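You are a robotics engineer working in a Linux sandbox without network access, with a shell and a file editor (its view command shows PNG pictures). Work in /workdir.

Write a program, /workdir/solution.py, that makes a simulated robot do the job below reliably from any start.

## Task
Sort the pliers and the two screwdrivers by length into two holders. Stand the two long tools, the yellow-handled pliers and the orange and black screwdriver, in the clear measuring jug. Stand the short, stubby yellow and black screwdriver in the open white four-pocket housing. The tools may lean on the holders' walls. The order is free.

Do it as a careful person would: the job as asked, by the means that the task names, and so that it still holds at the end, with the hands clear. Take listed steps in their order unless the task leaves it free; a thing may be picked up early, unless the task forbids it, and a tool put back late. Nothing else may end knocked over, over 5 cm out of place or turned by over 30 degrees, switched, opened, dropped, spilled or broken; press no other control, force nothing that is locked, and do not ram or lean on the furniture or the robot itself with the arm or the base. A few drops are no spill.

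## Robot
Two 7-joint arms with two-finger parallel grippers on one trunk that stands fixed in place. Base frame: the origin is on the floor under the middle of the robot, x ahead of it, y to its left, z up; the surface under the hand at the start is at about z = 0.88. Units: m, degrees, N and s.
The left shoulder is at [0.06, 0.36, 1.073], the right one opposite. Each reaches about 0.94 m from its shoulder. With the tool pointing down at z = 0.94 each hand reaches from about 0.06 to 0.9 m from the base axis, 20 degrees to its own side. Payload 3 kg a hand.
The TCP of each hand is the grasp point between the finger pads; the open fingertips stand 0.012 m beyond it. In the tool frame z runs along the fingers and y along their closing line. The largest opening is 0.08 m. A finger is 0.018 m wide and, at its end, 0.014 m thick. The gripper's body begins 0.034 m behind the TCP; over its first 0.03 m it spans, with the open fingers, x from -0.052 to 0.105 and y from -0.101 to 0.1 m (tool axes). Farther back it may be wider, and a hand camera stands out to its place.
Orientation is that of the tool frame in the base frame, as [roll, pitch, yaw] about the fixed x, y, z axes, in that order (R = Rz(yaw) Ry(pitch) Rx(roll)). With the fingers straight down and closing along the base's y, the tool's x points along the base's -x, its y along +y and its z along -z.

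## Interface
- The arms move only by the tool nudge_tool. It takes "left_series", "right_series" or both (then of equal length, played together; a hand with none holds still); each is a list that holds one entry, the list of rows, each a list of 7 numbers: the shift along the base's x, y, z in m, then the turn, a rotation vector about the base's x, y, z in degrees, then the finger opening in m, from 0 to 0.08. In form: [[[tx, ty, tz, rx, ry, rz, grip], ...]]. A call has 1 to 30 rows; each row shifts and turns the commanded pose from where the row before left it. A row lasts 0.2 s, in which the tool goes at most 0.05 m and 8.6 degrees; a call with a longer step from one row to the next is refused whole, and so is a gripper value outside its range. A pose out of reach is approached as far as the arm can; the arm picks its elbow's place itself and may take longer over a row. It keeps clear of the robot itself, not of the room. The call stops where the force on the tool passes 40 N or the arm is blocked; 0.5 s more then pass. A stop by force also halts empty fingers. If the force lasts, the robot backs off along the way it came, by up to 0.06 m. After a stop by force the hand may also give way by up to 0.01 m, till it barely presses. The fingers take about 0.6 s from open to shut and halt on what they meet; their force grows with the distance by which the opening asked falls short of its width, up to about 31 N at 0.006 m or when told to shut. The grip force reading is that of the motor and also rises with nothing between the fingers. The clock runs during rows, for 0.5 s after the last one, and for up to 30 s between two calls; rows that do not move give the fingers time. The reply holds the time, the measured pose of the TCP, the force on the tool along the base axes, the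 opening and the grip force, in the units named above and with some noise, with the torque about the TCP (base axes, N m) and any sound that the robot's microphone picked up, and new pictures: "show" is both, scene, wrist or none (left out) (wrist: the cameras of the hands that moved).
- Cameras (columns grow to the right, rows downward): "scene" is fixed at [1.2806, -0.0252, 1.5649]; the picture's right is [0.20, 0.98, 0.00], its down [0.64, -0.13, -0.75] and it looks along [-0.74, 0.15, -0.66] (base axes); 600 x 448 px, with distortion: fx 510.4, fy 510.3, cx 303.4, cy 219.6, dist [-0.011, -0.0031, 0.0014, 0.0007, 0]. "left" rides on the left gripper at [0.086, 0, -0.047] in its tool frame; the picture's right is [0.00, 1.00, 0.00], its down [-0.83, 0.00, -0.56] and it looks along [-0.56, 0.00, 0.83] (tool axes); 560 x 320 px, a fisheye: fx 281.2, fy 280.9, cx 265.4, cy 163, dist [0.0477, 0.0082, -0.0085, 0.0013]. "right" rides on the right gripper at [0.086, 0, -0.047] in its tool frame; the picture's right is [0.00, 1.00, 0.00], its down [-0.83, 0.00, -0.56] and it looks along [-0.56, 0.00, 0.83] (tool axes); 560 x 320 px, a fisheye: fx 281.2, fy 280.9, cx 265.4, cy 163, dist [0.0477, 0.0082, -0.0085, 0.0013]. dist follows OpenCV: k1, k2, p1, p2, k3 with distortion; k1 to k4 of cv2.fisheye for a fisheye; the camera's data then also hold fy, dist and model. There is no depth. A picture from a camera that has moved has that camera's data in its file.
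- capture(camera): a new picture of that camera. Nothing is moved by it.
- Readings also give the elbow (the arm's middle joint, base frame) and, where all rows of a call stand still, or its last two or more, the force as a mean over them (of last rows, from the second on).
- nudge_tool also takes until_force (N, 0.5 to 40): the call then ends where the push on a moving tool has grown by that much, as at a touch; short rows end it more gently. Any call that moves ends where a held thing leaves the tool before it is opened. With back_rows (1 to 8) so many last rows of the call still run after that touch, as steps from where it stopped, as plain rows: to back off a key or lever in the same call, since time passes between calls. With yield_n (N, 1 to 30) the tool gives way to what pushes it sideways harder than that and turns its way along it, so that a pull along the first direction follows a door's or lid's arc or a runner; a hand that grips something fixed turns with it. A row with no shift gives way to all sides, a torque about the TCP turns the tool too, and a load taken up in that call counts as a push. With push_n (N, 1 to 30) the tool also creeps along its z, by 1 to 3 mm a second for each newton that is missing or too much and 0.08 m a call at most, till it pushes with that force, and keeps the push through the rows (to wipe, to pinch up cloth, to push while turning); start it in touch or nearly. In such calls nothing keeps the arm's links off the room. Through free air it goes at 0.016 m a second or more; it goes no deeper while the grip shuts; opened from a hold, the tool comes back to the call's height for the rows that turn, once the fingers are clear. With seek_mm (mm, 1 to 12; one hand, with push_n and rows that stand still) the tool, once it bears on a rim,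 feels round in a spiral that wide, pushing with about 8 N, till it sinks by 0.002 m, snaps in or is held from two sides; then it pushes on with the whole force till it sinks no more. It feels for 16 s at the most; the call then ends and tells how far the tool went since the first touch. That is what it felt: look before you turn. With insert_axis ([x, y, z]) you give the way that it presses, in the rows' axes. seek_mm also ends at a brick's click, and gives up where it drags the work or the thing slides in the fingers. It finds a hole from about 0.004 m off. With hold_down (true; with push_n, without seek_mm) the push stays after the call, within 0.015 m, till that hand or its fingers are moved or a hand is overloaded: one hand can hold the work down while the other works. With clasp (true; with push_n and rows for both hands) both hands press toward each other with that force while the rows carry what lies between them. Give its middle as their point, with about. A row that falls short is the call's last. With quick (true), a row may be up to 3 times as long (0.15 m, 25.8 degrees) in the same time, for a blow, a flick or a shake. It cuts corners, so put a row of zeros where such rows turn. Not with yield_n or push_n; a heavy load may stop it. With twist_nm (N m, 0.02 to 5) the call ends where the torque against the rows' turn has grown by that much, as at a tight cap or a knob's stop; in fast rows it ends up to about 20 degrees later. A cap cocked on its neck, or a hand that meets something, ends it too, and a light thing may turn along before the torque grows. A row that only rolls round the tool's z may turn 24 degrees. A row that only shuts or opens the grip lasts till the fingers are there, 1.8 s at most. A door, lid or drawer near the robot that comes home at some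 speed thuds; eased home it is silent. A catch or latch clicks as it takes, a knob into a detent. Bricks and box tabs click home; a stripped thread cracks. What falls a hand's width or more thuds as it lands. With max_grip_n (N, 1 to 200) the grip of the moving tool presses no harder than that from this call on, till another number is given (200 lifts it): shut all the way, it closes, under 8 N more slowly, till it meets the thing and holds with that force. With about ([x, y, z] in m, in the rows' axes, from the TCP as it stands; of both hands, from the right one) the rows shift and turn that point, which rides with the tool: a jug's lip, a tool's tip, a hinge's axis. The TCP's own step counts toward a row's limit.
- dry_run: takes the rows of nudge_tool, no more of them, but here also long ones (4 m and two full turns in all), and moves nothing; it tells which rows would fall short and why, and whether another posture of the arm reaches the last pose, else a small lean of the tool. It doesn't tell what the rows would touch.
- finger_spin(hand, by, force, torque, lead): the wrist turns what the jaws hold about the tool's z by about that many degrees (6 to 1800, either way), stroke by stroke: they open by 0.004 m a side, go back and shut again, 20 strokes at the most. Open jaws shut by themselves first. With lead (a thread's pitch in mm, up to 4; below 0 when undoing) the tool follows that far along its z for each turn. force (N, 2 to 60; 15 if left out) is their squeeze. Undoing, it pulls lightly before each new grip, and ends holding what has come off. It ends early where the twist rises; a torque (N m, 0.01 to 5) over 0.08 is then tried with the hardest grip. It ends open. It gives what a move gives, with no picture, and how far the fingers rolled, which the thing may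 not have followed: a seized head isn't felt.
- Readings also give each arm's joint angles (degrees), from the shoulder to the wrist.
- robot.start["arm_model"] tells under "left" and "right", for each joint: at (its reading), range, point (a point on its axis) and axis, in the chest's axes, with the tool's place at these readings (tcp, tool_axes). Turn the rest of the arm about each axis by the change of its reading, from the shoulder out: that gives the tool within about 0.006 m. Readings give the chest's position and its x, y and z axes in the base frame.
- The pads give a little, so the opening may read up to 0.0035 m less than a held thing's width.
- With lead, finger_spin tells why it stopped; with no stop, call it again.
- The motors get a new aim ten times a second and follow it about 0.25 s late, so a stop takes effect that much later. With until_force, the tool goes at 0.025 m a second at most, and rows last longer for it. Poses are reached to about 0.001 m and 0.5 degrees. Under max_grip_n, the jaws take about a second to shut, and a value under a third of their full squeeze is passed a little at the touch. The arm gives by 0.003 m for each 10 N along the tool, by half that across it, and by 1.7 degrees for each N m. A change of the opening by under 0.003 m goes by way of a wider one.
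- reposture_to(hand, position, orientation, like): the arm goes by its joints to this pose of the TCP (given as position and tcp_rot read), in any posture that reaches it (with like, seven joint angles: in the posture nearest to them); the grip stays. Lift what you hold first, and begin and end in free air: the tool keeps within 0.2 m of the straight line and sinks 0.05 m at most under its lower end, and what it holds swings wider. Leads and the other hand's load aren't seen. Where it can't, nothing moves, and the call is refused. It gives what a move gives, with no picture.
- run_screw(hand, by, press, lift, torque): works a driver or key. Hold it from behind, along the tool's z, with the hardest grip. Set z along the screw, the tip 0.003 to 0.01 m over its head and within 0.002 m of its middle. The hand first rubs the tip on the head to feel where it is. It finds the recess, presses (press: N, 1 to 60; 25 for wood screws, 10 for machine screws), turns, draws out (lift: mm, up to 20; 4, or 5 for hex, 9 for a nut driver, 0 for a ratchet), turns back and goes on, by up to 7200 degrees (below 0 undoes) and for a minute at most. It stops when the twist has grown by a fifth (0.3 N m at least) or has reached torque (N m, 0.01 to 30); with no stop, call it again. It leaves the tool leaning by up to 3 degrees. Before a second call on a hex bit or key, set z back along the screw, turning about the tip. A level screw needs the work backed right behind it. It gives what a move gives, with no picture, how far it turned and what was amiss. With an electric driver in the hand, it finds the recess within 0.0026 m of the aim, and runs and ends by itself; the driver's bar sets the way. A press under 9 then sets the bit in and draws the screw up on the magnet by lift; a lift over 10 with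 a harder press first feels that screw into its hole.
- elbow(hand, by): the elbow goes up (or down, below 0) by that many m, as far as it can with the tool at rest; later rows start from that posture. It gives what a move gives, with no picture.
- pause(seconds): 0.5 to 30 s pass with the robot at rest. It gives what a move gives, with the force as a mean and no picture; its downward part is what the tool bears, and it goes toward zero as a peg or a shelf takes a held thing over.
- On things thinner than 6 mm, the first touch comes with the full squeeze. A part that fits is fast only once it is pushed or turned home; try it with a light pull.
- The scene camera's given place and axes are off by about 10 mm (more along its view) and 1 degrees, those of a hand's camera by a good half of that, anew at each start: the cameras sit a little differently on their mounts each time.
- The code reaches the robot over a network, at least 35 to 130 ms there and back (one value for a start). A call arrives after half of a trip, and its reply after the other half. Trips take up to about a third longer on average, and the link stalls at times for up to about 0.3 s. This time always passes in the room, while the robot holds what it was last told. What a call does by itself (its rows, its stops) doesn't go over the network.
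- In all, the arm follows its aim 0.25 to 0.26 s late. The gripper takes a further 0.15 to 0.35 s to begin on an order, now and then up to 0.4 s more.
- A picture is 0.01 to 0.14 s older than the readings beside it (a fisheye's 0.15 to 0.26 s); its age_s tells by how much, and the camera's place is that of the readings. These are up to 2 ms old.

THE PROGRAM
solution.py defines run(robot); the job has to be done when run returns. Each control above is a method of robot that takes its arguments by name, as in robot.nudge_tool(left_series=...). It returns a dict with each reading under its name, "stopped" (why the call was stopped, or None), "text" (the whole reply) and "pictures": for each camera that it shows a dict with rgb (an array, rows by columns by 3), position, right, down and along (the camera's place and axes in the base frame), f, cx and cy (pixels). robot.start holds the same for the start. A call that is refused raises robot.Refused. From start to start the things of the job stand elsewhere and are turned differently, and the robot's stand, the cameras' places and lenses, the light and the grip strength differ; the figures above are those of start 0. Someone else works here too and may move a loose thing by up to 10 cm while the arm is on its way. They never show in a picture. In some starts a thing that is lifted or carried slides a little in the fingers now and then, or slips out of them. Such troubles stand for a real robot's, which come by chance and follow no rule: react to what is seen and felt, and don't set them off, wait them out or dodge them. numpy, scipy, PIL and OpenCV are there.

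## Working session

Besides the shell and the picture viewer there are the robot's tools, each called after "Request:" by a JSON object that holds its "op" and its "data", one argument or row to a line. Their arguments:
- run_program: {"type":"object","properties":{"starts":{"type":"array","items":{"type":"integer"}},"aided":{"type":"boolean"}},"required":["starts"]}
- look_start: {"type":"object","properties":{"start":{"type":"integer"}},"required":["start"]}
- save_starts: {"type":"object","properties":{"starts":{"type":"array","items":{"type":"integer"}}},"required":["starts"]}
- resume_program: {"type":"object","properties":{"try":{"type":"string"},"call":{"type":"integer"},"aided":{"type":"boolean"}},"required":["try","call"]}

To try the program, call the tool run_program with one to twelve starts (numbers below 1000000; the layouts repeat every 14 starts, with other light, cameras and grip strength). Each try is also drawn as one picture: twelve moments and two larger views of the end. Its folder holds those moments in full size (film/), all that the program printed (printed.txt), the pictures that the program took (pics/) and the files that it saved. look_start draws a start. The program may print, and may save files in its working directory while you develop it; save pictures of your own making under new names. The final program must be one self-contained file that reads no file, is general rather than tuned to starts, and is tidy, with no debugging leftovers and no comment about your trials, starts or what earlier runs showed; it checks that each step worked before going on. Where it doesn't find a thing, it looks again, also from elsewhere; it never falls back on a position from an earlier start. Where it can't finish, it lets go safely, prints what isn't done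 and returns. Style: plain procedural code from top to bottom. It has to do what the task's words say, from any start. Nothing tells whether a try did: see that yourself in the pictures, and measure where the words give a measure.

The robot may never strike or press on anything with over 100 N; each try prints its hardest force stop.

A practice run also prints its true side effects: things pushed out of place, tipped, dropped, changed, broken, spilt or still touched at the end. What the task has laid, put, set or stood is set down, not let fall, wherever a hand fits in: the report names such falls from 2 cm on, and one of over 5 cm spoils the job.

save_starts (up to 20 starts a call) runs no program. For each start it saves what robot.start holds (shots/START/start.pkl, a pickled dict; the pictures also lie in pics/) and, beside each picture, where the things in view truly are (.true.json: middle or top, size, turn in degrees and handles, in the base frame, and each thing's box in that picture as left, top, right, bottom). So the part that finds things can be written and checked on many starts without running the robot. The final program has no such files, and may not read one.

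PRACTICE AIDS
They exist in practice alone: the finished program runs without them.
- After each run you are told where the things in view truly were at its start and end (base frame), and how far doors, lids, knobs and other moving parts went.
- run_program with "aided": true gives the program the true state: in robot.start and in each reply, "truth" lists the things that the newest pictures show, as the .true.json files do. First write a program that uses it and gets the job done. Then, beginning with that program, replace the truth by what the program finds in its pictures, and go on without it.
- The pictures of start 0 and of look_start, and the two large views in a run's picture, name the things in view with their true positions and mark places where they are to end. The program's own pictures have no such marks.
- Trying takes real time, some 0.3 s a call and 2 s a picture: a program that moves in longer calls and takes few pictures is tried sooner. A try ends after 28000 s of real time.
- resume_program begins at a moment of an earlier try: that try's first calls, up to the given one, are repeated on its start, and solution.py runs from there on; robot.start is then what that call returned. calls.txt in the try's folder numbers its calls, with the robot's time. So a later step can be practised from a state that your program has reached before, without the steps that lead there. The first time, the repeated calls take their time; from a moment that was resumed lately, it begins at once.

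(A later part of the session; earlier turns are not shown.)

```bash
cd /workdir; cat src/00_head.py src/10_camera.py src/20_find.py
```

```text
"""Stand the pliers and the long screwdriver in the jug, and the stubby screwdriver in the housing."""
from collections import Counter
from functools import cache
from itertools import product

import cv2
import numpy as np
from scipy import ndimage
from scipy.optimize import least_squares
from scipy.spatial import KDTree
from scipy.spatial.distance import cdist
from scipy.spatial.transform import Rotation

X, Y, Z = np.eye(3)
TABLE = 0.88
FLOOR = TABLE + 0.004  # inside both holders
RIMS = {"housing": TABLE + 0.05, "jug": TABLE + 0.145}
CARRY = TABLE + 0.035  # tools are carried above this, and higher where things stand
HIGH = TABLE + 0.16  # above both holders
OVERHEAD = TABLE + 0.24  # above all that stands on the bench
CORNER_LEAN = 8.0  # degrees by which a tool is leant into a corner of the housing
RELEASE = 0.012  # by how much the fingers open to let go in a holder
BENCH = (0.34, 1.08, -0.62, 0.66)  # searched area: x from, x to, y from, y to
SIDES = {"left": 1, "right": -1}
DOWNWARD = np.diag([1.0, -1.0, -1.0])
RANDOM = np.random.default_rng(0)

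# Where the left hand takes its pictures of the bench, mirrored for the right: x, y, z, turn from rest, pitch.
VIEWPOINTS = [(0.56, 0.1, 1.2, 0, 0), (0.68, 0.02, 1.18, 50, 5), (0.76, 0.2, 1.18, 0, -5),
              (0.68, 0.22, 1.18, -85, 15), (0.64, 0.38, 1.2, 80, 25), (0.45, 0.42, 1.22, 0, 0)]

# A tool's frame has its origin at the butt, x toward the tip and z up as it lies; grips, the hinge and the painted
# and dark bands are distances from the butt. On the bench its butt is at the height lying and its axis slopes down
# to the tip. typical is its usual match with a picture; the outline lists (distance, offset to both sides, radius).
TOOLS = {
    "stubby screwdriver": dict(
        holder="housing", paint="yellow", length=0.095, width=0.036, lying=0.0175, slope=7, hinge=0, typical=0.55,
        end_grips=[0.018], middle_grips=[0.024, 0.014, 0.033, 0.046],
        painted=[(0, 0.01), (0.042, 0.054)], dark=[(0.01, 0.042), (0.08, 0.095)],
        outline=[(0, 0, 0.006), (0.003, 0, 0.012), (0.01, 0, 0.0175), (0.03, 0, 0.017), (0.042, 0, 0.0135),
                 (0.053, 0, 0.0135), (0.055, 0, 0.003), (0.095, 0, 0.003)]),
    "pliers": dict(
        holder="jug", paint="yellow", length=0.173, width=0.055, lying=0.008, slope=0, hinge=0.138, typical=0.9,
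        end_grips=[0.022, 0.017], middle_grips=[0.075, 0.09, 0.058, 0.135, 0.04, 0.02],
        painted=[(0, 0.102)], dark=[],
        outline=[(0, 0.0205, 0.0055), (0.045, 0.0205, 0.0065), (0.06, 0.019, 0.0068), (0.08, 0.0165, 0.007),
                 (0.101, 0.0148, 0.0075), (0.104, 0.013, 0.004), (0.12, 0.006, 0.006), (0.158, 0.006, 0.006),
                 (0.173, 0.003, 0.004)]),
    "long screwdriver": dict(
        holder="jug", paint="orange", length=0.204, width=0.034, lying=0.0165, slope=3.3, hinge=0, typical=0.7,
        end_grips=[0.028], middle_grips=[0.05, 0.04, 0.064, 0.09, 0.018],
        painted=[(0, 0.016), (0.078, 0.104)], dark=[(0.016, 0.078), (0.189, 0.204)],
        outline=[(0, 0, 0.006), (0.004, 0, 0.012), (0.014, 0, 0.0165), (0.058, 0, 0.016), (0.078, 0, 0.0125),
                 (0.102, 0, 0.0125), (0.105, 0, 0.003), (0.204, 0, 0.003)]),
}

STATE = {}  # the latest readings
ORDERED = {"left": 0.08, "right": 0.08}  # the opening that each hand was last told
HELD = {}  # for a hand that holds a tool: its name and its pose in the hand
WORLD = {"felt": np.zeros((0, 4))}  # each tool's pose, each holder's (x, y, yaw), the bench, things seen or felt on it
FAILED = Counter()  # how often a tool, hand and grip have come to nothing
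MOUNT = {name: np.zeros(6) for name in ("scene", "left", "right")}  # shift and turn of each camera from its given place


# ---------------------------------------------------------------- geometry and pictures

def turn(axis, degrees):
    return Rotation.from_rotvec(np.radians(degrees) * np.asarray(axis, float)).as_matrix()


def unit(vectors):
    return vectors / (np.linalg.norm(vectors, axis=-1, keepdims=True) + 1e-12)


def compass(degrees):
    return np.stack([np.cos(np.radians(degrees)), np.sin(np.radians(degrees)), np.zeros_like(degrees)], axis=-1)


def bearing(vectors):
    return np.degrees(np.arctan2(vectors[..., 1], vectors[..., 0]))


def wrap(degrees):
    return (degrees + 180) % 360 - 180


def ramp(values, zero, one):
    return np.clip((values - zero) / (one - zero), 0, 1)


def around(point, reach):
    return point[0] - reach, point[0] + reach, point[1] - reach, point[1] + reach


def compose(pose, local):
    """A pose (place, axes) given within another one, in the outer frame."""
    return pose[0] + pose[1] @ local[0], pose[1] @ local[1]


def inverse(pose):
    return -pose[1].T @ pose[0], pose[1].T


def shifted(pose, shift):
    return pose[0] + shift, pose[1]


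def pick(poses, which):
    """One or some of a batch of poses."""
    return poses[0][which], poses[1][which]


def cheapest(costs, count):
    """Indices of the lowest finite costs, in order."""
    return np.argsort(costs)[:min(count, np.isfinite(costs).sum())]


def apart(pose, other):
    """Distance and angle between two poses."""
    return np.linalg.norm(pose[0] - other[0]), np.degrees(Rotation.from_matrix(pose[1] @ other[1].T).magnitude())


def hand_parts(opening):
    """The hand in its tool frame as rounded boxes (middle, half sizes, radius); the first two are the pads."""
    pads = [(0, side * (opening / 2 + 0.007), -0.002, 0.009, 0.007, 0.014, 0) for side in (1, -1)]
    knuckles = [(0, side * (opening / 2 + 0.016), -0.029, 0.0105, 0.012, 0.012, 0) for side in (1, -1)]
    body = [(0, 0, -0.05, 0.018, 0.097, 0.012, 0.004), (0, 0, -0.076, 0.021, 0.091, 0.016, 0.01),
            (-0.041, 0, -0.07, 0.011, 0.016, 0.023, 0), (0, 0, -0.18, 0, 0, 0.07, 0.048)]
    camera = [(0.0925, 0, -0.07, 0, 0.008, 0, 0.021), (0.055, 0, -0.09, 0.03, 0.015, 0.01, 0)]
    return np.array(pads + knuckles + body + camera)


def camera_pose(view):
    """Place and axes (rows: right, down, along) of a picture's camera, with its mount corrected."""
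    axes = np.array([view["right"], view["down"], view["along"]])
    mount = MOUNT[view["camera"]]
    return view["position"] + mount[:3] @ axes, Rotation.from_rotvec(mount[3:]).as_matrix() @ axes


def project(view, points):
    """Columns and rows of points in a picture; points beside or behind the camera fall far outside."""
    place, axes = camera_pose(view)
    x, y, z = np.moveaxis(((points - place) @ axes.T).astype(np.float32), -1, 0)
    k = view["dist"].astype(np.float32)
    if view["model"] == "fisheye":
        radius = np.hypot(x, y) + 1e-9
        angle = np.minimum(np.arctan2(radius, z), 1.4)
        a2 = angle * angle
        scale = angle * (1 + a2 * (k[0] + a2 * (k[1] + a2 * (k[2] + a2 * k[3])))) / radius
        u, v = x * scale, y * scale
    else:
        depth = np.maximum(z, 0.6 * np.hypot(x, y) + 1e-9)
        x, y = x / depth, y / depth
        r2 = x * x + y * y
        scale = 1 + r2 * (k[0] + r2 * (k[1] + r2 * k[4]))
        u = x * scale + 2 * k[2] * x * y + k[3] * (r2 + 2 * x * x)
        v = y * scale + k[2] * (r2 + 2 * y * y) + 2 * k[3] * x * y
    return u * np.float32(view["f"]) + np.float32(view["cx"]), v * np.float32(view["fy"]) + np.float32(view["cy"])


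def sample(image, pixels):
    return cv2.remap(image, *pixels, cv2.INTER_LINEAR)


def level_grid(area, height, step):
    """Points of a level plane; rows run along x and columns along y."""
    x, y = np.meshgrid(np.arange(area[0], area[1], step), np.arange(area[2], area[3], step), indexing="ij")
    return np.dstack([x, y, np.full_like(x, height)])


def make_view(picture, camera, hands):
    """Prepare a picture: take out the colour cast, map its colours and mask the hands, each (pose, opening)."""
    view = dict(picture, camera=camera)
    view["position"], view["dist"] = np.array(picture["position"]), np.array(picture["dist"])
    rgb = picture["rgb"].astype(np.float32) + 4
    cast = np.median((rgb / rgb.mean(axis=2, keepdims=True)).reshape(-1, 3), axis=0).astype(np.float32)
    rgb /= cast
    view["light"] = np.log(rgb.mean(axis=2))
    red, green, blue = np.moveaxis(rgb, 2, 0)
    view["yellow"] = ramp(1 - blue / green, 0.15, 0.42) * ramp(red / green, 0.9, 1.02) * ramp(red / green, 1.5, 1.35)
    view["orange"] = ramp(1 - green / red, 0.12, 0.33) * ramp(blue / green, 0.98, 0.86)
    view["dark"] = ramp(np.median(view["light"]) - view["light"], 0.05, 0.7) * ramp(blue / red, 0.5, 0.75)
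    view["clear"] = np.zeros(rgb.shape[:2], np.float32)
    view["clear"][2:-2, 2:-2] = 1
    signs = np.array(list(product((-1, 1), repeat=3)))
    for (place, axes), opening in hands:
        for part in hand_parts(opening):
            corners = place + (part[:3] + signs * (part[3:6] + part[6] + 0.002)) @ axes.T
            if (unit(corners - view["position"]) @ view["along"]).min() > 0.3:
                cv2.fillConvexPoly(view["clear"], cv2.convexHull(np.column_stack(project(view, corners)).astype(np.int32)), 0)
    return view


def calibrate(views):
    """Correct the cameras' mounts so that the sight lines to features seen in several pictures meet."""
    step = 0.0013
    grid = level_grid((BENCH[0], BENCH[1] + 0.15, *BENCH[2:]), TABLE + 0.03, step)
    sift, features = cv2.SIFT_create(contrastThreshold=0.02), []
    for view in views:
        pixels = project(view, grid)
        image = np.clip((sample(view["light"], pixels) - np.median(view["light"])) * 90 + 140, 0, 255).astype(np.uint8)
        mask = cv2.erode((sample(view["clear"], pixels) > 0.9).astype(np.uint8), np.ones((9, 9)))
        found = {point.pt: cv2.KeyPoint(*point.pt, point.size, 0, point.response, point.octave)
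                 for point in sift.detect(image, mask) if point.size < 12}
        found, looks = sift.compute(image, list(found.values()))
        if len(found) > 10:
            spots = grid[0, 0] + step * np.array([(point.pt[1], point.pt[0], 0) for point in found])
            place, axes = camera_pose(view)
            features.append((view, spots, unit((spots - place) @ axes.T), unit(looks)))
    pairs = []
    for index, (view_a, spots_a, rays_a, looks_a) in enumerate(features):
        for view_b, spots_b, rays_b, looks_b in features[:index]:
            if np.linalg.norm(view_a["position"] - view_b["position"]) < 0.05:
                continue
            likeness = looks_a @ looks_b.T - (np.linalg.norm(spots_a[:, None] - spots_b, axis=2) > 0.07)
            partner = likeness.argmax(axis=1)
            second, first = np.sort(likeness, axis=1)[:, -2:].T
            good = (likeness.argmax(axis=0)[partner] == np.arange(len(partner))) & (first > 0.88)
            good &= 1 - first < 0.6 * (1 - second)
            if good.sum() > 3:
                pairs.append((view_a, rays_a[good], view_b, rays_b[partner[good]]))

    def misses(mounts):
        MOUNT.update(zip(MOUNT, mounts.reshape(-1, 6)))
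        result = [mounts / np.tile([0.01, 0.01, 0.01, 0.02, 0.02, 0.02], 3) * 0.2]
        for view_a, rays_a, view_b, rays_b in pairs:
            (place_a, axes_a), (place_b, axes_b) = camera_pose(view_a), camera_pose(view_b)
            a, b, base = rays_a @ axes_a, rays_b @ axes_b, place_b - place_a
            normal_a, normal_b = np.cross(base, a), np.cross(base, b)
            spread = np.sqrt((normal_a ** 2 + normal_b ** 2).sum(axis=1))
            result.append(view_a["f"] * (normal_a * b).sum(axis=1) / spread)
        return np.concatenate(result)

    mounts = np.concatenate(list(MOUNT.values()))
    for tolerance in (4.0, 1.2, 0.4):
        mounts = least_squares(misses, mounts, loss="cauchy", f_scale=tolerance, x_scale=0.01, max_nfev=12).x
    return int((np.abs(misses(mounts)[18:]) < 0.6).sum())


# ---------------------------------------------------------------- finding things

def optimise(score, spread, rounds=12, count=100):
    """Offsets, drawn at first with the given spread about zero, that make a batched score largest."""
    centre, spread = np.zeros(len(spread)), np.array(spread, float)
    shape, best = np.diag(spread), (-np.inf, centre)
    for _ in range(rounds):
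        trials = centre + RANDOM.normal(size=(count, len(shape))) @ shape
        trials[0], trials[1] = centre, best[1]
        scores = score(trials)
        elite = trials[np.argsort(-scores)[:count // 8]]
        best = float(scores.max()), elite[0]
        centre = elite.mean(axis=0)
        shape = np.vstack([(elite - centre) / np.sqrt(len(elite)), 0.45 * shape])
    return best


def template_peaks(layers, step, angles, count):
    """Best (x, y, yaw) of a flat template. A layer is (field, points, weights); complex ones hold doubled directions."""
    best, best_yaw = -np.inf, 0
    for yaw in angles:
        total = 0
        for field, points, weights in layers:
            cells = np.rint(points[:, :2] @ turn(Z, yaw)[:2, :2].T / step).astype(int)
            half = np.abs(cells).max()
            kernel = np.zeros((2 * half + 1,) * 2, complex)
            directed = np.iscomplexobj(field)
            np.add.at(kernel, tuple((cells + half).T), weights * (np.exp(2j * np.radians(yaw)) if directed else 1))
            for part in (np.real, np.imag) if directed else (np.real,):
                total = total + cv2.filter2D(part(field).astype(np.float32), -1, part(kernel).astype(np.float32),
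                                             borderType=cv2.BORDER_CONSTANT)
        best_yaw, best = np.where(total > best, yaw, best_yaw), np.maximum(total, best)
    peaks = np.argwhere(best == ndimage.maximum_filter(best, int(0.04 / step)))
    peaks = peaks[np.argsort(-best[tuple(peaks.T)])[:count]]
    return [(BENCH[0] + row * step, BENCH[2] + column * step, float(best_yaw[row, column])) for row, column in peaks]


def tool_stations(tool, step):
    """Cross-sections along a tool in its own frame: centres, radii, and how the centres move as its hinge opens."""
    along, offset, radius = np.array(tool["outline"]).T
    s = np.arange(step / 2, tool["length"], step)
    sides = (1, -1) if tool["hinge"] else (1,)
    centres = np.vstack([np.column_stack([s, side * np.interp(s, along, offset), 0 * s]) for side in sides])
    levers = np.sign(centres[:, 1:2]) * np.abs(tool["hinge"] - centres[:, :1]) * Y * np.radians(1)
    return centres, np.tile(np.interp(s, along, radius), len(sides)), levers


@cache
def tool_probes(name):
    """Points on and just beside a tool: centres, levers, steps across and toward the eye, weights of paint and dark."""
    tool = TOOLS[name]
    centres, radii, levers = tool_stations(tool, 0.002 if tool["dark"] else 0.004)
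    painted, dark = (np.any([(centres[:, 0] > a) & (centres[:, 0] < b) for a, b in bands + [(0, 0)]], axis=0)
                     for bands in (tool["painted"], tool["dark"]))
    bordering = np.convolve(painted, np.ones(5), "same") > 0
    probes = []
    for centre, radius, lever, is_painted, is_dark, borders in zip(centres, radii, levers, painted, dark, bordering):
        if not (borders or is_dark):
            continue
        for share in (-0.72, 0, 0.72):
            probes.append([*centre, *lever, share * radius, np.sqrt(1 - share ** 2) * radius,
                           1 if is_painted else -0.6 * borders, is_dark])
        for side in (-1, 1):
            probes.append([*centre, *lever, side * (radius + 0.003), 0, -0.75 * is_painted, -0.75 * is_dark])
        if centre[0] == centres[0, 0]:
            probes += [[*(centre - X * back), *lever, across, 0, -0.6, 0]
                       for back in (0.003, 0.005) for across in (-0.003, 0, 0.003)]
    centres, levers, steps, weights = np.split(np.array(probes), (3, 6, 8), axis=1)
    return centres, levers, steps, weights / np.maximum(np.maximum(weights, 0).sum(axis=0), 1)


def cap_match(view, tool, butts, axes):
    """How well a picture shows the painted end of a screwdriver's handle as a disc, and how much of that is seen."""
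    ring = compass(np.arange(0, 360, 30))[:, :2]
    steps = np.vstack([0.3 * ring, 0.72 * ring, 1.2 * ring]) * tool["width"] / 2
    weights = np.repeat((1 / 36, 1 / 18, -1 / 14), len(ring))
    sight = unit(butts - camera_pose(view)[0])
    across = unit(np.cross(sight, view["down"]))
    pixels = project(view, (butts + 0.007 * axes)[:, None] + steps @ np.stack([across, np.cross(sight, across)], axis=1))
    clear = sample(view["clear"], pixels)
    return (sample(view[tool["paint"]], pixels) * clear) @ weights, clear @ np.maximum(weights, 0)


def tip_match(view, tips, axes):
    """How much darker than its surroundings a picture is where a screwdriver's black tip would be, from 0 to 1."""
    across = unit(np.cross(tips - camera_pose(view)[0], axes))
    steps = np.array([(along, side) for side in (0, -0.005, 0.005) for along in (-0.012, -0.008, -0.004)] + [(0.004, 0)])
    pixels = project(view, tips[:, None] + steps @ np.stack([axes, across], axis=1))
    light = sample(view["light"], pixels)
    inside, left, right = light[:, :9].reshape(-1, 3, 3).mean(axis=2).T
    contrast = (2 * np.minimum(left, right) + light[:, 9]) / 3 - inside
    return np.tanh(np.maximum(contrast, 0) / 0.8) * sample(view["clear"], pixels).min(axis=1)


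def tool_match(views, name, butts, frames, spreads, least_seen=0.6):
    """How well each pose of a tool explains the pictures: about 1 where it is, about 0 elsewhere."""
    tool = TOOLS[name]
    centres, levers, steps, weights = tool_probes(name)
    centres = butts[:, None] + (centres + spreads[:, None, None] * levers) @ frames.transpose(0, 2, 1)
    axes, total = frames[:, :, 0], 0
    for view in views:
        sight = unit(butts - camera_pose(view)[0])
        across = unit(np.cross(sight, axes))
        pixels = project(view, centres + steps @ np.stack([across, np.cross(across, axes)], axis=1))
        clear = sample(view["clear"], pixels)
        match = (sample(view[tool["paint"]], pixels) * clear) @ weights[:, 0] / tool["typical"]
        if tool["dark"]:
            match *= 0.7 + 0.5 * np.clip((sample(view["dark"], pixels) * clear) @ weights[:, 1], 0, 0.7)
            match *= 0.9 + 0.4 * tip_match(view, butts + tool["length"] * axes, axes)
        result = np.array([match, clear @ np.maximum(weights[:, 0], 0)])
        end_on = ramp((sight * axes).sum(axis=1), 0.7, 0.9) * (not tool["hinge"])
        total = total + result + (end_on * (cap_match(view, tool, butts, axes) - result) if end_on.any() else 0)
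    return total[0] / np.maximum(total[1], least_seen)


def best_views(views, point, count):
    """The views that show a point nearest, leaving out those that do not show it."""
    showing = [view for view in views if sample(view["clear"], project(view, point[None, None]))[0, 0] > 0.5]
    return sorted(showing, key=lambda view: np.linalg.norm(view["position"] - point) / view["f"])[:count] or views[:1]


def fit_tool(views, name, pose, pivot, basis, shifts, turns, opening=0, rounds=12, least_seen=0.6):
    """Refine a tool's pose by shifts along and turns about a basis' axes through a pivot, and by opening its hinge."""
    def moved(offsets):
        turned = Rotation.from_rotvec(offsets[:, 3:6] @ basis.T, degrees=True).as_matrix()
        spreads = np.clip(spread_of(pose) + offsets[:, 6], 0, 16)
        return pivot + offsets[:, :3] @ basis.T + turned @ (pose[0] - pivot), turned @ pose[1], spreads

    sizes = [*shifts, *turns, opening if TOOLS[name]["hinge"] else 0]
    score, offset = optimise(lambda offsets: tool_match(views, name, *moved(offsets), least_seen), sizes, rounds)
    return score, tuple(part[0] for part in moved(offset[None]))


def spread_of(pose):
    """By how many degrees each handle of a hinged tool stands open; a pose without that entry is shut."""
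    return pose[2] if len(pose) > 2 else 0.0


def spreads_of(name):
    return (0, 4, 8, 12) if TOOLS[name]["hinge"] else (0,)


def level_pose(name):
    """A tool lying on the bench with its butt over the origin. A spot is a shift and turn, in the plane, of this pose."""
    return (TABLE + TOOLS[name]["lying"]) * Z, turn(Y, TOOLS[name]["slope"])


def fit_lying_tool(views, name, pose, shift, swing, raised, **options):
    """Refine a lying tool's pose in the plane; its height and slant as well if it is raised off the bench."""
    pivot, basis = pose[0] + TOOLS[name]["middle_grips"][0] * pose[1][:, 0], turn(Z, bearing(pose[1][:, 0]))
    shifts, turns = shift * np.array([1, 1, 2.5 * raised]), swing * np.array([1.5 * raised, 2.5 * raised, 1])
    return fit_tool(views, name, pose, pivot, basis, shifts, turns, 1, **options)


def find_lying_tool(views, name, raised=0.0):
    """Score and pose of a tool that lies on the bench, or on something about so much higher."""
    tool, step = TOOLS[name], 0.003
    grid, paint, seen = level_grid(BENCH, TABLE + tool["lying"] + raised + 0.003, step), 0, 0
    for view in views:
        pixels = project(view, grid)
        clear = sample(view["clear"], pixels)
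        paint, seen = paint + sample(view[tool["paint"]], pixels) * clear, seen + clear
    centres, levers, steps, weights = tool_probes(name)
    middle, fits = tool["painted"][-1][1] / 2, []
    for spread in spreads_of(name):
        layer = paint / np.maximum(seen, 1), centres + spread * levers + steps[:, :1] * Y - middle * X, weights[:, 0]
        for (x, y, yaw), flip in product(template_peaks([layer], step, range(0, 360, 10), 2 if spread else 3), (0, 180)):
            spot = np.array([x, y, raised]) - middle * compass(yaw + flip), turn(Z, yaw + flip)
            near, pose = best_views(views, np.array([x, y, TABLE + raised]), 5), (*compose(spot, level_pose(name)), spread)
            fits.append((*fit_lying_tool(near, name, pose, 0.004, 6, raised > 0, rounds=4 if raised else 3), near))
    _, pose, near = max(fits, key=lambda fit: fit[0])
    return fit_lying_tool(near, name, pose, 0.003, 3, raised > 0)


def find_standing_tool(views, name, holder):
    """Score and pose of a tool that has its tip on the floor of a holder."""
    x, y, yaw = WORLD[holder]
    length, count = TOOLS[name]["length"], 5000
    room, most = ((0.095, 0.032, 0), 55) if holder == "housing" else ((0.025, 0.025, 0), 30)
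    tips = (RANDOM.uniform(-1, 1, (count, 3)) * room) @ turn(Z, yaw).T + (x, y, FLOOR)
    frames = Rotation.from_euler("ZYZ", RANDOM.uniform(0, (360, most, 360), (count, 3)), degrees=True).as_matrix() @ turn(Y, 90)
    poses = tips - length * frames[:, :, 0], frames, RANDOM.choice(spreads_of(name), count)
    near = best_views(views, np.array([x, y, RIMS[holder]]), 6)

    def refined(pose, rounds):
        level = np.column_stack([X, Y, pose[1][:, 0]])
        return fit_tool(near, name, pose, pose[0] + length * pose[1][:, 0], level, (0.005, 0.005, 0), (2.5, 2.5, 12), 2, rounds)

    fits = [refined([part[index] for part in poses], 5) for index in np.argsort(-tool_match(near, name, *poses))[:6]]
    return refined(max(fits, key=lambda fit: fit[0])[1], 12)


def is_standing(name):
    """Whether a tool, as last seen, stands in its holder."""
    holder = TOOLS[name]["holder"]
    if name not in WORLD or holder not in WORLD:
        return False
    (butt, frame), (x, y, yaw) = WORLD[name][:2], WORLD[holder]
    middle = (butt + TOOLS[name]["length"] / 2 * frame[:, 0] - (x, y, 0)) @ turn(Z, yaw)
    inside = (np.abs(middle[:2]) < (0.1, 0.037)).all() if holder == "housing" else np.hypot(*middle[:2]) < 0.052
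    return bool(inside and -frame[2, 0] > np.cos(np.radians(45)))


def edge_field(views, area, height, step, kind):
    """Mean over the views of the edges in a level plane, as complex directions.

    "line": any edge, by its doubled angle; "ridge": bright lines, likewise; "step": edges with their sign.
    """
    grid, total, seen = level_grid(area, height, step), 0, 0
    for view in views:
        pixels = project(view, grid)
        clear = cv2.erode(np.floor(sample(view["clear"], pixels) + 0.01), np.ones((3, 3) if kind == "step" else (7, 7)))
        light = cv2.GaussianBlur(sample(view["light"], pixels), (0, 0), max(0.0012 / step, 0.6))
        gx, gy = np.gradient(light * np.float32(0.002 / step))
        if kind == "ridge":
            (gxx, gxy), gyy = np.gradient(gx), np.gradient(gy, axis=1)
            field, floor = (gyy - gxx - 2j * gxy) * np.float32(0.002 / step), 0.03
        elif kind == "line":
            field, floor = (gx + 1j * gy) ** 2, 0.012 ** 2
        else:
            field, floor = gx + 1j * gy, 0.02
        total, seen = total + clear * field / (np.abs(field) + floor), seen + clear
    return total / (seen + (3 if kind == "step" else 1))


def holder_outlines(name):
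    """A holder's level edges in its own frame: (height, kind of edge, points, directions across the edge)."""
    def straight(start, end):
        points = np.linspace(start, end, int(np.linalg.norm(np.subtract(end, start)) / 0.003))
        return np.column_stack([points, np.full(len(points), bearing(np.subtract(end, start)) + 90)])

    def ring(radius):
        angle = np.linspace(-np.pi, np.pi, 90, endpoint=False)
        points = radius(angle) * np.exp(1j * angle)
        across = np.angle(np.roll(points, -1) - np.roll(points, 1), deg=True) + 90
        return np.column_stack([points.real, points.imag, across])

    if name == "housing":
        a, b = 0.0985, 0.0355
        rim = [straight((-a, s * b), (a, s * b)) for s in (1, -1)] + [straight((s * a, -b), (s * a, b)) for s in (1, -1)]
        dividers = [straight((x, -0.025), (x, 0.025)) for x in (-0.0485, 0, 0.0485)]
        return [(TABLE + 0.049, "ridge", np.vstack(rim)), (TABLE + 0.03, "ridge", np.vstack(dividers))]
    rim = ring(lambda angle: 0.0585 + 0.0115 * ramp(np.abs(angle), 2.3, np.pi) ** 2)
    handle = [straight((0.064, side), (0.09, side)) for side in (0.009, -0.009)]
    base = [ring(lambda angle, r=r: r)[::2] for r in (0.038, 0.041, 0.046)]
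    return [(TABLE + 0.144, "line", np.vstack([rim, *handle])), (TABLE + 0.003, "line", np.vstack(base))]


def fit_holder(views, name, guess, reach=0.004):
    """Score and (x, y, yaw) of a holder close to a guess."""
    area, step, layers = around(guess, 0.13), 0.001, []
    for height, kind, edges in holder_outlines(name):
        field = edge_field(views, area, height, step, kind)
        layers.append((cv2.GaussianBlur(np.dstack([field.real, field.imag]).astype(np.float32), (0, 0), 1.0), edges))

    def score(offsets):
        x, y, yaw = (offsets + guess).T[:, :, None]
        parts = []
        for field, edges in layers:
            points = (edges[:, 0] + 1j * edges[:, 1]) * np.exp(1j * np.radians(yaw)) + (x - area[0]) + 1j * (y - area[2])
            found = sample(field, (np.float32(points.imag / step), np.float32(points.real / step)))
            doubled = 2 * np.radians(edges[:, 2] + yaw)
            parts.append((found[..., 0] * np.cos(doubled) + found[..., 1] * np.sin(doubled)).mean(axis=1))
        return np.mean(parts, axis=0)

    value, offset = optimise(score, (reach, reach, 4 if name == "housing" else 0), 8)
    if name == "jug":
        turns = offset + np.arange(0, 360, 5)[:, None] * Z
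        guess = guess + turns[score(turns).argmax()]
        value, offset = optimise(score, (0.001, 0.001, 4), 6)
    return value, guess + offset


def find_holder(views, name):
    """Score and (x, y, yaw) of the housing or the jug; the jug's yaw points to its handle."""
    step, layers = 0.0025, []
    for height, kind, edges in holder_outlines(name):
        field = edge_field(views, BENCH, height, step, kind)
        layers.append((ndimage.gaussian_filter(field, 0.6), edges, np.exp(2j * np.radians(edges[:, 2])) / len(edges)))
    angles = range(0, 180, 4) if name == "housing" else range(0, 360, 45)
    guesses = template_peaks(layers, step, angles, 8)
    if name in WORLD:
        guesses = [WORLD[name], *sorted(guesses, key=lambda guess: np.linalg.norm((guess - WORLD[name])[:2]) > 0.15)]
    fits = [fit_holder(best_views(views, np.array([x, y, TABLE + 0.03]), 8), name, np.array([x, y, yaw]))
            for x, y, yaw in guesses[:4]]
    near = [name in WORLD and np.linalg.norm((found - WORLD[name])[:2]) < 0.15 for _, found in fits]
    return fits[np.argmax([fit[0] for fit in fits] + 0.1 * np.array(near))]


def find_clutter(views):
    """Points on the upper edges of whatever stands on the bench: where the edges of many pictures coincide."""
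    step, heights = 0.003, np.arange(TABLE - 0.006, TABLE + 0.23, 0.005)
    agreement = np.array([cv2.GaussianBlur(np.abs(edge_field(views, BENCH, height, step, "step")), (0, 0), 0.8)
                          for height in heights])
    cells = np.argwhere((agreement > 0.38) & (agreement == ndimage.maximum_filter1d(agreement, 7, axis=0)))
    values = agreement[tuple(cells.T)]
    points = np.column_stack([BENCH[0] + cells[:, 1] * step, BENCH[2] + cells[:, 2] * step, heights[cells[:, 0]]])
    wins = seen = 0
    for view in views:
        best = np.zeros_like(view["clear"])
        pixels = tuple(np.clip(np.rint(part).astype(int), 0, size - 1) for part, size in zip(project(view, points)[::-1], best.shape))
        np.maximum.at(best, pixels, values)
        wins = wins + view["clear"][pixels] * (values > cv2.dilate(best, np.ones((3, 3)))[pixels] - 0.04)
        seen = seen + view["clear"][pixels]
    sure = (wins >= 3) & (wins > seen / 2) & (points[:, 2] > TABLE + 0.02)
    solid = np.zeros(agreement.shape, bool)
    solid[tuple(cells[sure].T)] = True
    labels = ndimage.label(ndimage.maximum_filter(solid, (1, 2, 2)), np.ones((3, 3, 3)))[0][tuple(cells[sure].T)]
    return points[sure][np.bincount(labels)[labels] >= 120]
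```

```bash
cd /workdir; cat src/30_motion.py src/40_plan.py
```

```text
# ---------------------------------------------------------------- moving the arms

def attitude(heading, roll=0, pitch=0):
    """Axes of a hand whose camera side faces the heading; pitch tilts the fingers from straight down to that side."""
    return Rotation.from_euler("ZXY", [heading, roll, -pitch], degrees=True).as_matrix() @ DOWNWARD


def hand_pose(hand):
    return np.array(STATE[hand + "_position"]), Rotation.from_euler("xyz", STATE[hand + "_tcp_rot"], degrees=True).as_matrix()


def other_hand(hand):
    return "right" if hand == "left" else "left"


def shoulder(hand):
    return np.array([0.06, 0.36 * SIDES[hand], 1.073])


def rest_pose(hand):
    return np.array([0.45, 0.42 * SIDES[hand], 1.22]), attitude(180)


def wrist_place(hand, pose):
    along = pose[1][..., 2]
    flange = pose[0] - 0.207 * along
    back = shoulder(hand) - flange
    return flange + 0.088 * unit(back - along * (back * along).sum(axis=-1, keepdims=True))


def hand_angles(hand, pose, last_joint=-45):
    """Heading, roll and pitch, the heading in the turn that goes with about this angle of the last joint."""
    heading, roll, pitch = Rotation.from_matrix(pose[1] @ DOWNWARD).as_euler("ZXY", degrees=True).T
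    expected = bearing(pose[0] - shoulder(hand)) + 180 + SIDES[hand] * last_joint
    return expected + wrap(heading - expected), roll, -pitch


def poses_along(hand, path, step, swing):
    """Poses from the present one through those of a path, at most a step and a swing apart."""
    poses = [hand_pose(hand)]
    last = np.array([*poses[0][0], *hand_angles(hand, poses[0], STATE[hand + "_joint angles"][6])])
    for pose in path:
        goal = np.array([*pose[0], *hand_angles(hand, pose)])
        if abs(wrap(goal[3] - last[3])) < 12:
            goal[3] = last[3] + wrap(goal[3] - last[3])
        count = int(max(np.linalg.norm(goal[:3] - last[:3]) / step, np.linalg.norm(goal[3:] - last[3:]) / swing)) + 1
        poses += [(values[:3], attitude(*values[3:])) for values in np.linspace(last, goal, count + 1)[1:]]
        last = goal
    return poses


def series(hand, poses):
    rows = [[*(b[0] - a[0]).tolist(), *Rotation.from_matrix(b[1] @ a[1].T).as_rotvec(degrees=True).tolist(), ORDERED[hand]]
            for a, b in zip(poses, poses[1:])]
    return {hand + "_series": [rows]}


def in_reach(robot, hand, path):
    poses = poses_along(hand, path, 1.0, 35)
    poses = poses[:-3:len(poses) // 27 + 1] + poses[-3:]
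    try:
        return "every row is in reach" in robot.dry_run(**series(hand, poses))["text"]
    except robot.Refused:
        return False


def still_holding(hand):
    """Whether a hand holds its tool; one that has slipped out is forgotten."""
    if hand in HELD and STATE[hand + "_grip_width"] < 0.015:
        print(f"Slipped out of the {hand} hand: the {HELD.pop(hand)[0]}.")
    return hand in HELD


def move(robot, hand, path, step=0.04, **options):
    """Take a hand through the poses of a path; tells whether it arrived with all that it held."""
    loaded = hand in HELD
    poses = poses_along(hand, path, step, min(7, 240 * step))
    poses.append(poses[-1])
    for first in range(0, len(poses) - 1, 20):
        part = poses[first:first + 21]
        try:
            STATE.update(robot.nudge_tool(**series(hand, part), **options))
        except robot.Refused:
            return False
        distance, angle = apart(hand_pose(hand), part[-1])
        if still_holding(hand) != loaded or STATE["stopped"] or distance > 0.012 or angle > 4:
            return False
    return True


def move_gently(robot, hand, pose, force):
    """Go to a pose precisely and slowly, stopping at a touch."""
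    for _ in range(2):
        distance, angle = apart(hand_pose(hand), pose)
        if (distance > 0.0008 or angle > 0.6) and not move(robot, hand, [pose], 0.01, until_force=force):
            return False
    return True


def set_fingers(robot, hand, opening):
    ORDERED[hand] = float(np.clip(opening, 0, 0.08))
    STATE.update(robot.nudge_tool(**series(hand, [hand_pose(hand)] * 5)))


def tool_spheres(name, pose):
    centres, radii, levers = tool_stations(TOOLS[name], 0.006)
    return np.column_stack([pose[0] + (centres + spread_of(pose) * levers) @ pose[1].T, radii])


def part_bottoms(pose, opening):
    parts, up = hand_parts(opening), pose[1][..., 2, :]
    return pose[0][..., 2:] + up @ parts[:, :3].T - np.abs(up) @ parts[:, 3:6].T - parts[:, 6]


def raised(pose, height, load=None):
    """The pose, lifted if need be so that the hand and its load (name, pose in the hand) are above a height."""
    lowest = part_bottoms(pose, 0.08).min()
    if load:
        spheres = tool_spheres(load[0], compose(pose, load[1]))
        lowest = min(lowest, (spheres[:, 2] - spheres[:, 3]).min())
    return shifted(pose, max(0, height - lowest) * Z)


def routes(hand, goal, height, load=None):
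    """Paths to a goal that cross the bench above a height: straight, or with the turn made where the arm is at ease."""
    start, end = raised(hand_pose(hand), height, load), raised(goal, height, load)
    yield [start, end, goal]
    for radius in (0.58, 0.48):
        turning = []
        for pose in (start, end):
            heading = hand_angles(hand, pose)[0]
            pitch = hand_angles(hand, start)[2] if load else 0
            place = shoulder(hand) * (1, 1, 0) + radius * compass(bearing(pose[0] - shoulder(hand))) + TABLE * Z
            turning.append(raised((place, attitude(heading, 0, pitch)), height, load))
        yield [start, *turning, end, goal]


def find_route(robot, hand, goal, onward=()):
    """A path to the goal that the arm can follow, and go on from through the onward poses; None if there is none."""
    return next((path for path in routes(hand, goal, OVERHEAD) if in_reach(robot, hand, [*path, *onward])), None)


def park(robot, hand):
    """Take an empty hand up and aside, and its arm into the usual posture."""
    goal, usual = rest_pose(hand), robot.start[hand + "_joint angles"]
    if apart(hand_pose(hand), goal)[0] > 0.01 or apart(hand_pose(hand), goal)[1] > 3:
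        move(robot, hand, find_route(robot, hand, goal) or [raised(hand_pose(hand), OVERHEAD)])
    ORDERED[hand] = 0.08
    twisted = np.abs(np.subtract(STATE[hand + "_joint angles"], usual)[[2, 4]]).max() > 35
    if (twisted or apart(hand_pose(hand), goal)[0] > 0.02) and hand_pose(hand)[0][2] > OVERHEAD:
        try:
            STATE.update(robot.reposture_to(hand=hand, position=goal[0].tolist(), orientation=[180, 0, 180], like=list(usual)))
        except robot.Refused:
            print(f"The {hand} arm could not take its usual posture.")


# ---------------------------------------------------------------- planning

def holder_spheres(name):
    """A holder's upper edges, and the jug's wall and handle, as spheres (x, y, z, radius)."""
    x, y, yaw = WORLD[name]
    spheres = [(u, v, height, 0.0015) for height, _, edges in holder_outlines(name) for u, v, _ in edges[::2]]
    if name == "jug":
        spheres += [(*(0.0375 + 0.021 * share) * compass(angle)[:2], FLOOR + 0.14 * share, 0.0015)
                    for share in np.linspace(0.1, 0.9, 9) for angle in range(0, 360, 12)]
        spheres += [(radius, 0, RIMS[name] - 0.014, 0.014) for radius in (0.075, 0.085, 0.095)]
    spheres = np.array(spheres)
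    spheres[:, :3] = spheres[:, :3] @ turn(Z, yaw).T + (x, y, 0)
    return spheres


def known_spheres():
    """The holders and tools that have been found, each as spheres."""
    return {name: holder_spheres(name) if name in RIMS else tool_spheres(name, WORLD[name])
            for name in (*RIMS, *TOOLS) if name in WORLD}


def obstacles(handled):
    others = [spheres for name, spheres in known_spheres().items() if name != handled]
    return np.vstack([WORLD["clutter"], WORLD["felt"], *others])


def sphere_gap(spheres, others):
    return (cdist(spheres[:, :3], others[:, :3]) - spheres[:, 3:] - others[:, 3]).min()


def hand_gap(hand, path, opening, spheres):
    """Least distance along a path, or each of a batch, from hand and wrist to the spheres and the bench."""
    places, axes = (np.array(part) for part in zip(*path))
    poses = places.reshape(-1, 3), axes.reshape(-1, 3, 3)
    bottoms, wrists = part_bottoms(poses, opening), wrist_place(hand, poses)
    gaps = np.minimum(bottoms[:, 2:].min(axis=1) + 0.005, wrists[:, 2] - 0.06) - TABLE
    boxes = [(poses[0] + poses[1] @ part[:3], part[3:6], part[6]) for part in hand_parts(opening)]
    tree = KDTree(spheres[:, :3])
    for middles, half, radius in [*boxes, (wrists, np.zeros(3), 0.065)]:
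        reach = np.linalg.norm(half) + radius + 0.025
        near = KDTree(middles).sparse_distance_matrix(tree, reach, output_type="ndarray")
        which, others = near["i"], spheres[near["j"]]
        beyond = np.abs(np.einsum("ni,nij->nj", others[:, :3] - middles[which], poses[1][which])) - half
        distances = np.linalg.norm(np.maximum(beyond, 0), axis=1) + np.minimum(beyond.max(axis=1), 0)
        np.minimum.at(gaps, which, distances - radius - others[:, 3])
    return gaps.reshape(places.shape[:-1]).min(axis=0)


def gap_cost(gap, least, ample):
    return np.where(gap < least, np.inf, 4 * ramp(gap, ample, least) ** 2)


def reach_cost(hand, pose):
    """How near the arm comes to its limits at one pose or many: stretched, folded, twisted or tilted."""
    stretch = np.linalg.norm(wrist_place(hand, pose) - shoulder(hand), axis=-1)
    middle = bearing(pose[0] - shoulder(hand)) + 180 - 45 * SIDES[hand]
    twist = np.abs(wrap(hand_angles(hand, pose)[0] - middle))
    tilt = np.degrees(np.arccos(np.clip(-pose[1][..., 2, 2], -1, 1)))
    cost = 2 * ramp(stretch, 0.65, 0.712) ** 2 + 3 * ramp(stretch, 0.38, 0.28)
    cost = cost + 3 * ramp(twist, 135, 170) + 2 * ramp(tilt, 48, 72)
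    return np.where((stretch > 0.712) | (stretch < 0.28) | (twist > 170) | (tilt > 72), np.inf, cost)


def grasp_width(name, grip, spread=0):
    outline = tool_spheres(name, (np.zeros(3), np.eye(3), spread))
    return 2 * (outline[:, 1] + outline[:, 3])[np.abs(outline[:, 0] - grip[0]) < 0.012].max()


def grasp_opening(name, grip):
    spread = spread_of(WORLD[name])
    return min(0.08, grasp_width(name, grip, spread) + 0.024 + abs(np.sin(np.radians(grip[1]))) * 0.04)


def grasp_pose(name, lying, grip):
    """The hand's pose at a tool for a grip: (distance from the butt, heading, roll, pitch) in the tool's frame."""
    pose = compose(lying, (grip[0] * X, turn(Y, -TOOLS[name]["slope"]) @ attitude(*grip[1:])))
    return shifted(pose, max(0, TABLE + 0.002 - part_bottoms(pose, grasp_opening(name, grip))[:2].min()) * Z)


def seated(lying, pose):
    """A tool's pose in the hand once the fingers have shut on it and drawn it into line."""
    butt, frame = compose(inverse(pose), lying)
    axis, across = unit(frame[:, 0] * (1, 0, 1)), Y * np.sign(frame[1, 1])
    return butt * (1, 0, 1), np.column_stack([axis, across, np.cross(axis, across)])


def lifting_path(name, lying, pose, tipping):
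    """Poses that take a tool off the bench. Tipped up about its tip first, its weight cannot turn it in the fingers."""
    if not tipping:
        return [shifted(pose, 0.03 * Z)]
    held, axis, length = seated(lying, pose), lying[1][:, 0], TOOLS[name]["length"]
    path = []
    for angle in np.linspace(0, max(0, 58 - np.degrees(np.arcsin(-axis[2]))), 5)[1:]:
        tipped = pose[0], turn(unit(np.cross(Z, axis)), angle) @ pose[1]
        butt, frame = compose(tipped, held)
        path.append(shifted(tipped, (lying[0][2] - butt[2] + length * (axis[2] - frame[2, 0]) + 0.003) * Z))
    return path


def grasp_cost(name, lying, hand, grip, spheres, tipping, spots=(np.zeros((1, 3)), np.eye(3)[None])):
    """Costs of coming down on a tool with a grip and lifting it, where it is or moved to each of the spots."""
    pose = grasp_pose(name, lying, grip)
    lifting = lifting_path(name, lying, pose, tipping)
    extremes = pose, raised(pose, OVERHEAD), lifting[-1], raised(lifting[-1], HIGH, (name, seated(lying, pose)))
    costs = np.max([reach_cost(hand, compose(spots, extreme)) for extreme in extremes], axis=0)
    costs += 0.5 * FAILED[name, hand, grip]
    if grasp_width(name, grip, spread_of(lying)) > 0.072:
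        costs += np.inf
    able = np.isfinite(costs)
    if able.any():
        path = [shifted(pose, height * Z) for height in (0, 0.02, 0.045, 0.07, 0.1, 0.13, 0.17)] + lifting
        path = [compose(pick(spots, able), step) for step in path]
        costs[able] += gap_cost(hand_gap(hand, path, grasp_opening(name, grip), spheres), 0.003, 0.018)
    return costs


def grasp_route(robot, name, lying, hand, grip, tipping):
    pose = grasp_pose(name, lying, grip)
    lifted = lifting_path(name, lying, pose, tipping)[-1]
    onward = [pose, lifted, raised(lifted, HIGH, (name, seated(lying, pose)))]
    return find_route(robot, hand, shifted(pose, 0.09 * Z), onward)


def stances(name, holder, count):
    """Random poses of a tool with its tip down in a holder, close to how it will come to rest, and their costs."""
    x, y, yaw = WORLD[holder]
    spin = RANDOM.uniform(0, 360, count)
    if holder == "housing":
        corner = RANDOM.choice((-1, 1), (count, 3)) * (1, 1, 0)
        toward, lean = unit(corner) @ turn(Z, yaw).T, np.full(count, CORNER_LEAN)
        tips = (corner * (0.083, 0.019, 0)) @ turn(Z, yaw).T - toward * 0.046 * np.tan(np.radians(lean))[:, None]
        costs = np.zeros(count)
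    else:
        toward, lean = compass(RANDOM.uniform(0, 360, count)), RANDOM.uniform(4, 24, count)
        back, aside = RANDOM.uniform(-0.005, 0.025, count), RANDOM.uniform(-0.026, 0.026, count)
        tips = aside[:, None] * np.cross(Z, toward) - back[:, None] * toward
        resting = np.degrees(np.arctan2(back + np.sqrt(0.043 ** 2 - aside ** 2), RIMS[holder] - FLOOR))
        costs = (resting - lean) / 8 + np.abs(aside) / 0.03
        costs[(np.hypot(back, aside) > 0.028) | (lean > resting - 2)] = np.inf
        if TOOLS[name]["hinge"]:
            costs += 2 * np.abs(np.sin(np.radians(spin - bearing(toward))))
    frames = (Rotation.from_rotvec(np.cross(Z, toward) * lean[:, None], degrees=True)
              * Rotation.from_rotvec(spin[:, None] * Z, degrees=True)).as_matrix() @ turn(Y, 90)
    return (tips + (x, y, FLOOR) - TOOLS[name]["length"] * frames[:, :, 0], frames), costs


def entry_height(name):
    """Height that a tool's tip has to clear at its holder: the rim, and the tools that stand in it already."""
    holder = TOOLS[name]["holder"]
    tops = [tool_spheres(other, WORLD[other])[:, 2].max() + 0.008
            for other in TOOLS if other != name and TOOLS[other]["holder"] == holder and is_standing(other)]
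    return max([RIMS[holder], *tops]) + 0.015


def insertion(name, stance, held):
    """The hand's poses with the tool over its holder, down on its floor, and leaning as in the stance.

    Into the jug it goes along its length; into a pocket it goes upright, to be tipped over afterward.
    """
    frame, tip = stance[1], stance[0] + TOOLS[name]["length"] * stance[1][..., 0]
    if TOOLS[name]["holder"] == "housing":
        frame = Rotation.from_rotvec(CORNER_LEAN * unit(np.cross(Z, frame[..., 0])), degrees=True).as_matrix() @ frame
    axis = frame[..., 0]
    down = compose((tip - TOOLS[name]["length"] * axis, frame), inverse(held))
    return shifted(down, axis * (entry_height(name) - FLOOR) / axis[..., 2:]), down, compose(stance, inverse(held))


def placements(name, hand, held):
    """Stances that a hand can give a tool held like this without touching anything, as (cost, stance), best first."""
    holder, spheres = TOOLS[name]["holder"], obstacles(name)
    options, costs = stances(name, holder, 600 if holder == "housing" else 30000)
    entry, down, leaning = insertion(name, options, held)
    arrival = shifted(entry, max(0, HIGH - entry_height(name)) * Z)
    costs += np.maximum(reach_cost(hand, down), reach_cost(hand, arrival))
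    path = [leaning, *((place, down[1]) for place in np.linspace(down[0], entry[0], 5)),
            shifted(entry, 0.03 * Z), shifted(entry, 0.06 * Z)]
    totals = costs
    for count, steps in ((4000, path[:1]), (200, path)):
        best, totals = cheapest(totals, count), np.full(len(costs), np.inf)
        if not len(best):
            return []
        gaps = hand_gap(hand, [pick(step, best) for step in steps], TOOLS[name]["width"] + RELEASE, spheres)
        totals[best] = costs[best] + gap_cost(gaps, 0.002, 0.014)
    inside = spheres[np.linalg.norm(spheres[:, :2] - WORLD[holder][:2], axis=1) < 0.12]
    found = []
    for index in cheapest(totals, 200):
        stance, cost = pick(options, index), totals[index]
        if holder == "jug":
            rise = entry[0][index] - down[0][index]
            passing = np.vstack([tool_spheres(name, shifted(stance, share * rise)) for share in (0, 0.15, 0.4)])
            cost += gap_cost(sphere_gap(passing, inside), 0.002, 0.008)
        if np.isfinite(cost):
            found.append((cost, stance))
    return sorted(found, key=lambda entry: entry[0])


def clearing_height(hand, pose, load, floor):
    """The least height of the hand, where it is, at which it and its load (name, pose in the hand) are over all."""
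    spheres, parts = obstacles(load[0]), hand_parts(0.06)
    signs = np.array(list(product((-1, 1), np.linspace(-1, 1, 5), (-1, 1))))
    points = pose[0] + (parts[:, None, :3] + signs * parts[:, None, 3:6]).reshape(-1, 3) @ pose[1].T
    body = np.vstack([np.column_stack([points, np.repeat(parts[:, 6], len(signs))]), [*wrist_place(hand, pose), 0.065],
                      tool_spheres(load[0], compose(pose, load[1]))])
    near = cdist(body[:, :2], spheres[:, :2]) < body[:, 3:] + spheres[:, 3] + 0.03
    tops = np.maximum((near * (spheres[:, 2] + spheres[:, 3] + 0.02)).max(axis=1), floor)
    return pose[0][2] + (tops - body[:, 2] + body[:, 3]).max()


def carrying_route(robot, hand, goal, onward, load):
    """Like find_route, with a load: the path rises only as far as the things on its way call for."""
    for floor in (CARRY, HIGH, OVERHEAD):
        for path in routes(hand, goal, floor, load):
            poses = poses_along(hand, path[:-1], 0.025, 6.5)
            heights = ndimage.maximum_filter1d([clearing_height(hand, pose, load, floor) for pose in poses], 3)
            heights[[0, -1]] = np.maximum(heights[[0, -1]], (poses[0][0][2], goal[0][2]))
            heights = np.minimum(np.maximum.accumulate(heights), np.maximum.accumulate(heights[::-1])[::-1])
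            path = [(np.append(place[:2], height), axes) for (place, axes), height in zip(poses, heights)] + [goal]
            if in_reach(robot, hand, [*path, *onward]):
                return path
    return None


def choose_placement(robot, name, hand, held, options):
    """The best of the placements that the arm can reach from where it is, as (stance, path to its entry), or None."""
    tried = []
    for _, stance in options:
        entry, pose, _ = insertion(name, stance, held)
        if len(tried) < 6 and all(apart(pose, other)[1] > 8 for other in tried):
            tried.append(pose)
            path = carrying_route(robot, hand, entry, [pose], (name, held))
            if path:
                return stance, path
    return None


def standing_ways(name):
    """Hands and end grips with which a tool could be stood in its holder: (cost, hand, grip, placements)."""
    ways, level = [], level_pose(name)
    for hand, (rank, distance), pitch in product(SIDES, enumerate(TOOLS[name]["end_grips"]), (45, 36, 26)):
        grip = distance, 0, 0, pitch
        options = placements(name, hand, seated(level, grasp_pose(name, level, grip)))
        if options:
            ways.append((options[0][0] + 0.8 * rank + (45 - pitch) / 40, hand, grip, options))
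    return ways


def choose_way(robot, name, lying, ways, limit):
    """The cheapest way below a limit to take a tool from where it lies into its holder: (hand, grip, None) or None."""
    spheres = obstacles(name)
    costs = np.array([cost + grasp_cost(name, lying, hand, grip, spheres, True)[0] for cost, hand, grip, _ in ways])
    for index in cheapest(costs, len(ways)):
        _, hand, grip, options = ways[index]
        if options and costs[index] < limit and grasp_route(robot, name, lying, hand, grip, True):
            if choose_placement(robot, name, hand, seated(lying, grasp_pose(name, lying, grip)), options):
                return hand, grip, None
            options.clear()
    return None


def free_spots(name, count):
    """Random spots at which a tool would lie on the bench well clear of everything else."""
    spheres, (low, high) = obstacles(name), WORLD["bench"]
    butts = np.column_stack([RANDOM.uniform(low, high, (count, 2)), np.zeros(count)])
    frames = Rotation.from_rotvec(RANDOM.uniform(0, 360, (count, 1)) * Z, degrees=True).as_matrix()
    lines = (butts[:, None] + np.linspace(0, TOOLS[name]["length"], 12)[:, None] * frames[:, None, :, 0])[..., :2]
    gaps = KDTree(spheres[:, :2]).query(lines)[0].min(axis=1) - TOOLS[name]["width"] / 2
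    return pick((butts, frames), (gaps > 0.03) & ((lines > low + 0.01) & (lines < high - 0.01)).all(axis=(1, 2)))


def middle_grips(name):
    """Hands and grips with which a tool could be carried as it lies, as (cost, hand, grip), best first."""
    spheres, found = obstacles(name), []
    for hand, (rank, distance), side, skew, roll, pitch in product(
            SIDES, enumerate(TOOLS[name]["middle_grips"]), (0, 180), (0, -25, 25), (0, -10, 10), (0, -12, 25)):
        grip = distance, side + skew, roll, pitch
        oddness = abs(skew) / 12 + abs(roll) / 6 + 0.8 * bool(pitch)
        if oddness < 3:
            oddness += 0.15 * rank * (rank + 1)
            found.append((oddness + grasp_cost(name, WORLD[name], hand, grip, spheres, False)[0], hand, grip))
    return sorted(entry for entry in found if np.isfinite(entry[0]))


def choose_relay(robot, name, ways, limit):
    """How to lay a tool where a way below the limit can take it: (hand, middle grip, pose to lay it in) or None."""
    spheres, lying, level = obstacles(name), WORLD[name], level_pose(name)
    spots = free_spots(name, 5000)
    ways = [way for way in ways if way[3] and way[0] < limit]
    if not (ways and len(spots[0])):
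        return None
    costs = np.min([cost + grasp_cost(name, level, hand, grip, spheres, True, spots)
                    for cost, hand, grip, _ in ways], axis=0)
    costs[costs >= limit] = np.inf
    front = WORLD["bench"][0][0]
    costs += 2 * ramp(spots[0][:, 0], front + 0.08, front) + 2 * np.linalg.norm((spots[0] - lying[0])[:, :2], axis=1)
    costs += np.abs(wrap(bearing(spots[1][:, :, 0]) - bearing(lying[1][:, 0]))) / 200
    best = cheapest(costs, 300)
    plans = []
    for cost, hand, grip in middle_grips(name)[:16] if len(best) else []:
        totals = cost + costs[best] + grasp_cost(name, level, hand, grip, spheres, False, pick(spots, best))
        plans += [(totals[index], hand, grip, best[index]) for index in cheapest(totals, 3)]
    for _, hand, grip, index in sorted(plans):
        spot = compose(pick(spots, index), level)
        if (all(grasp_route(robot, name, pose, hand, grip, False) for pose in (lying, spot))
                and choose_way(robot, name, spot, ways, limit)):
            return hand, grip, spot
    return None


def choose_plan(robot, name):
    """Hand and grip for a tool, and where to lay it first if it is awkward to stand up from where it lies."""
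    ways = standing_ways(name)
    trace("ways", name, [(round(float(w[0]), 1), w[1][0], w[2][0], w[2][3]) for w in sorted(ways, key=lambda w: w[0])[:4]])
    easy = min((way[0] for way in ways), default=0) + 4
    return (choose_way(robot, name, WORLD[name], ways, easy) or choose_relay(robot, name, ways, easy - 1.5)
            or choose_way(robot, name, WORLD[name], ways, np.inf) or choose_relay(robot, name, ways, np.inf))
```

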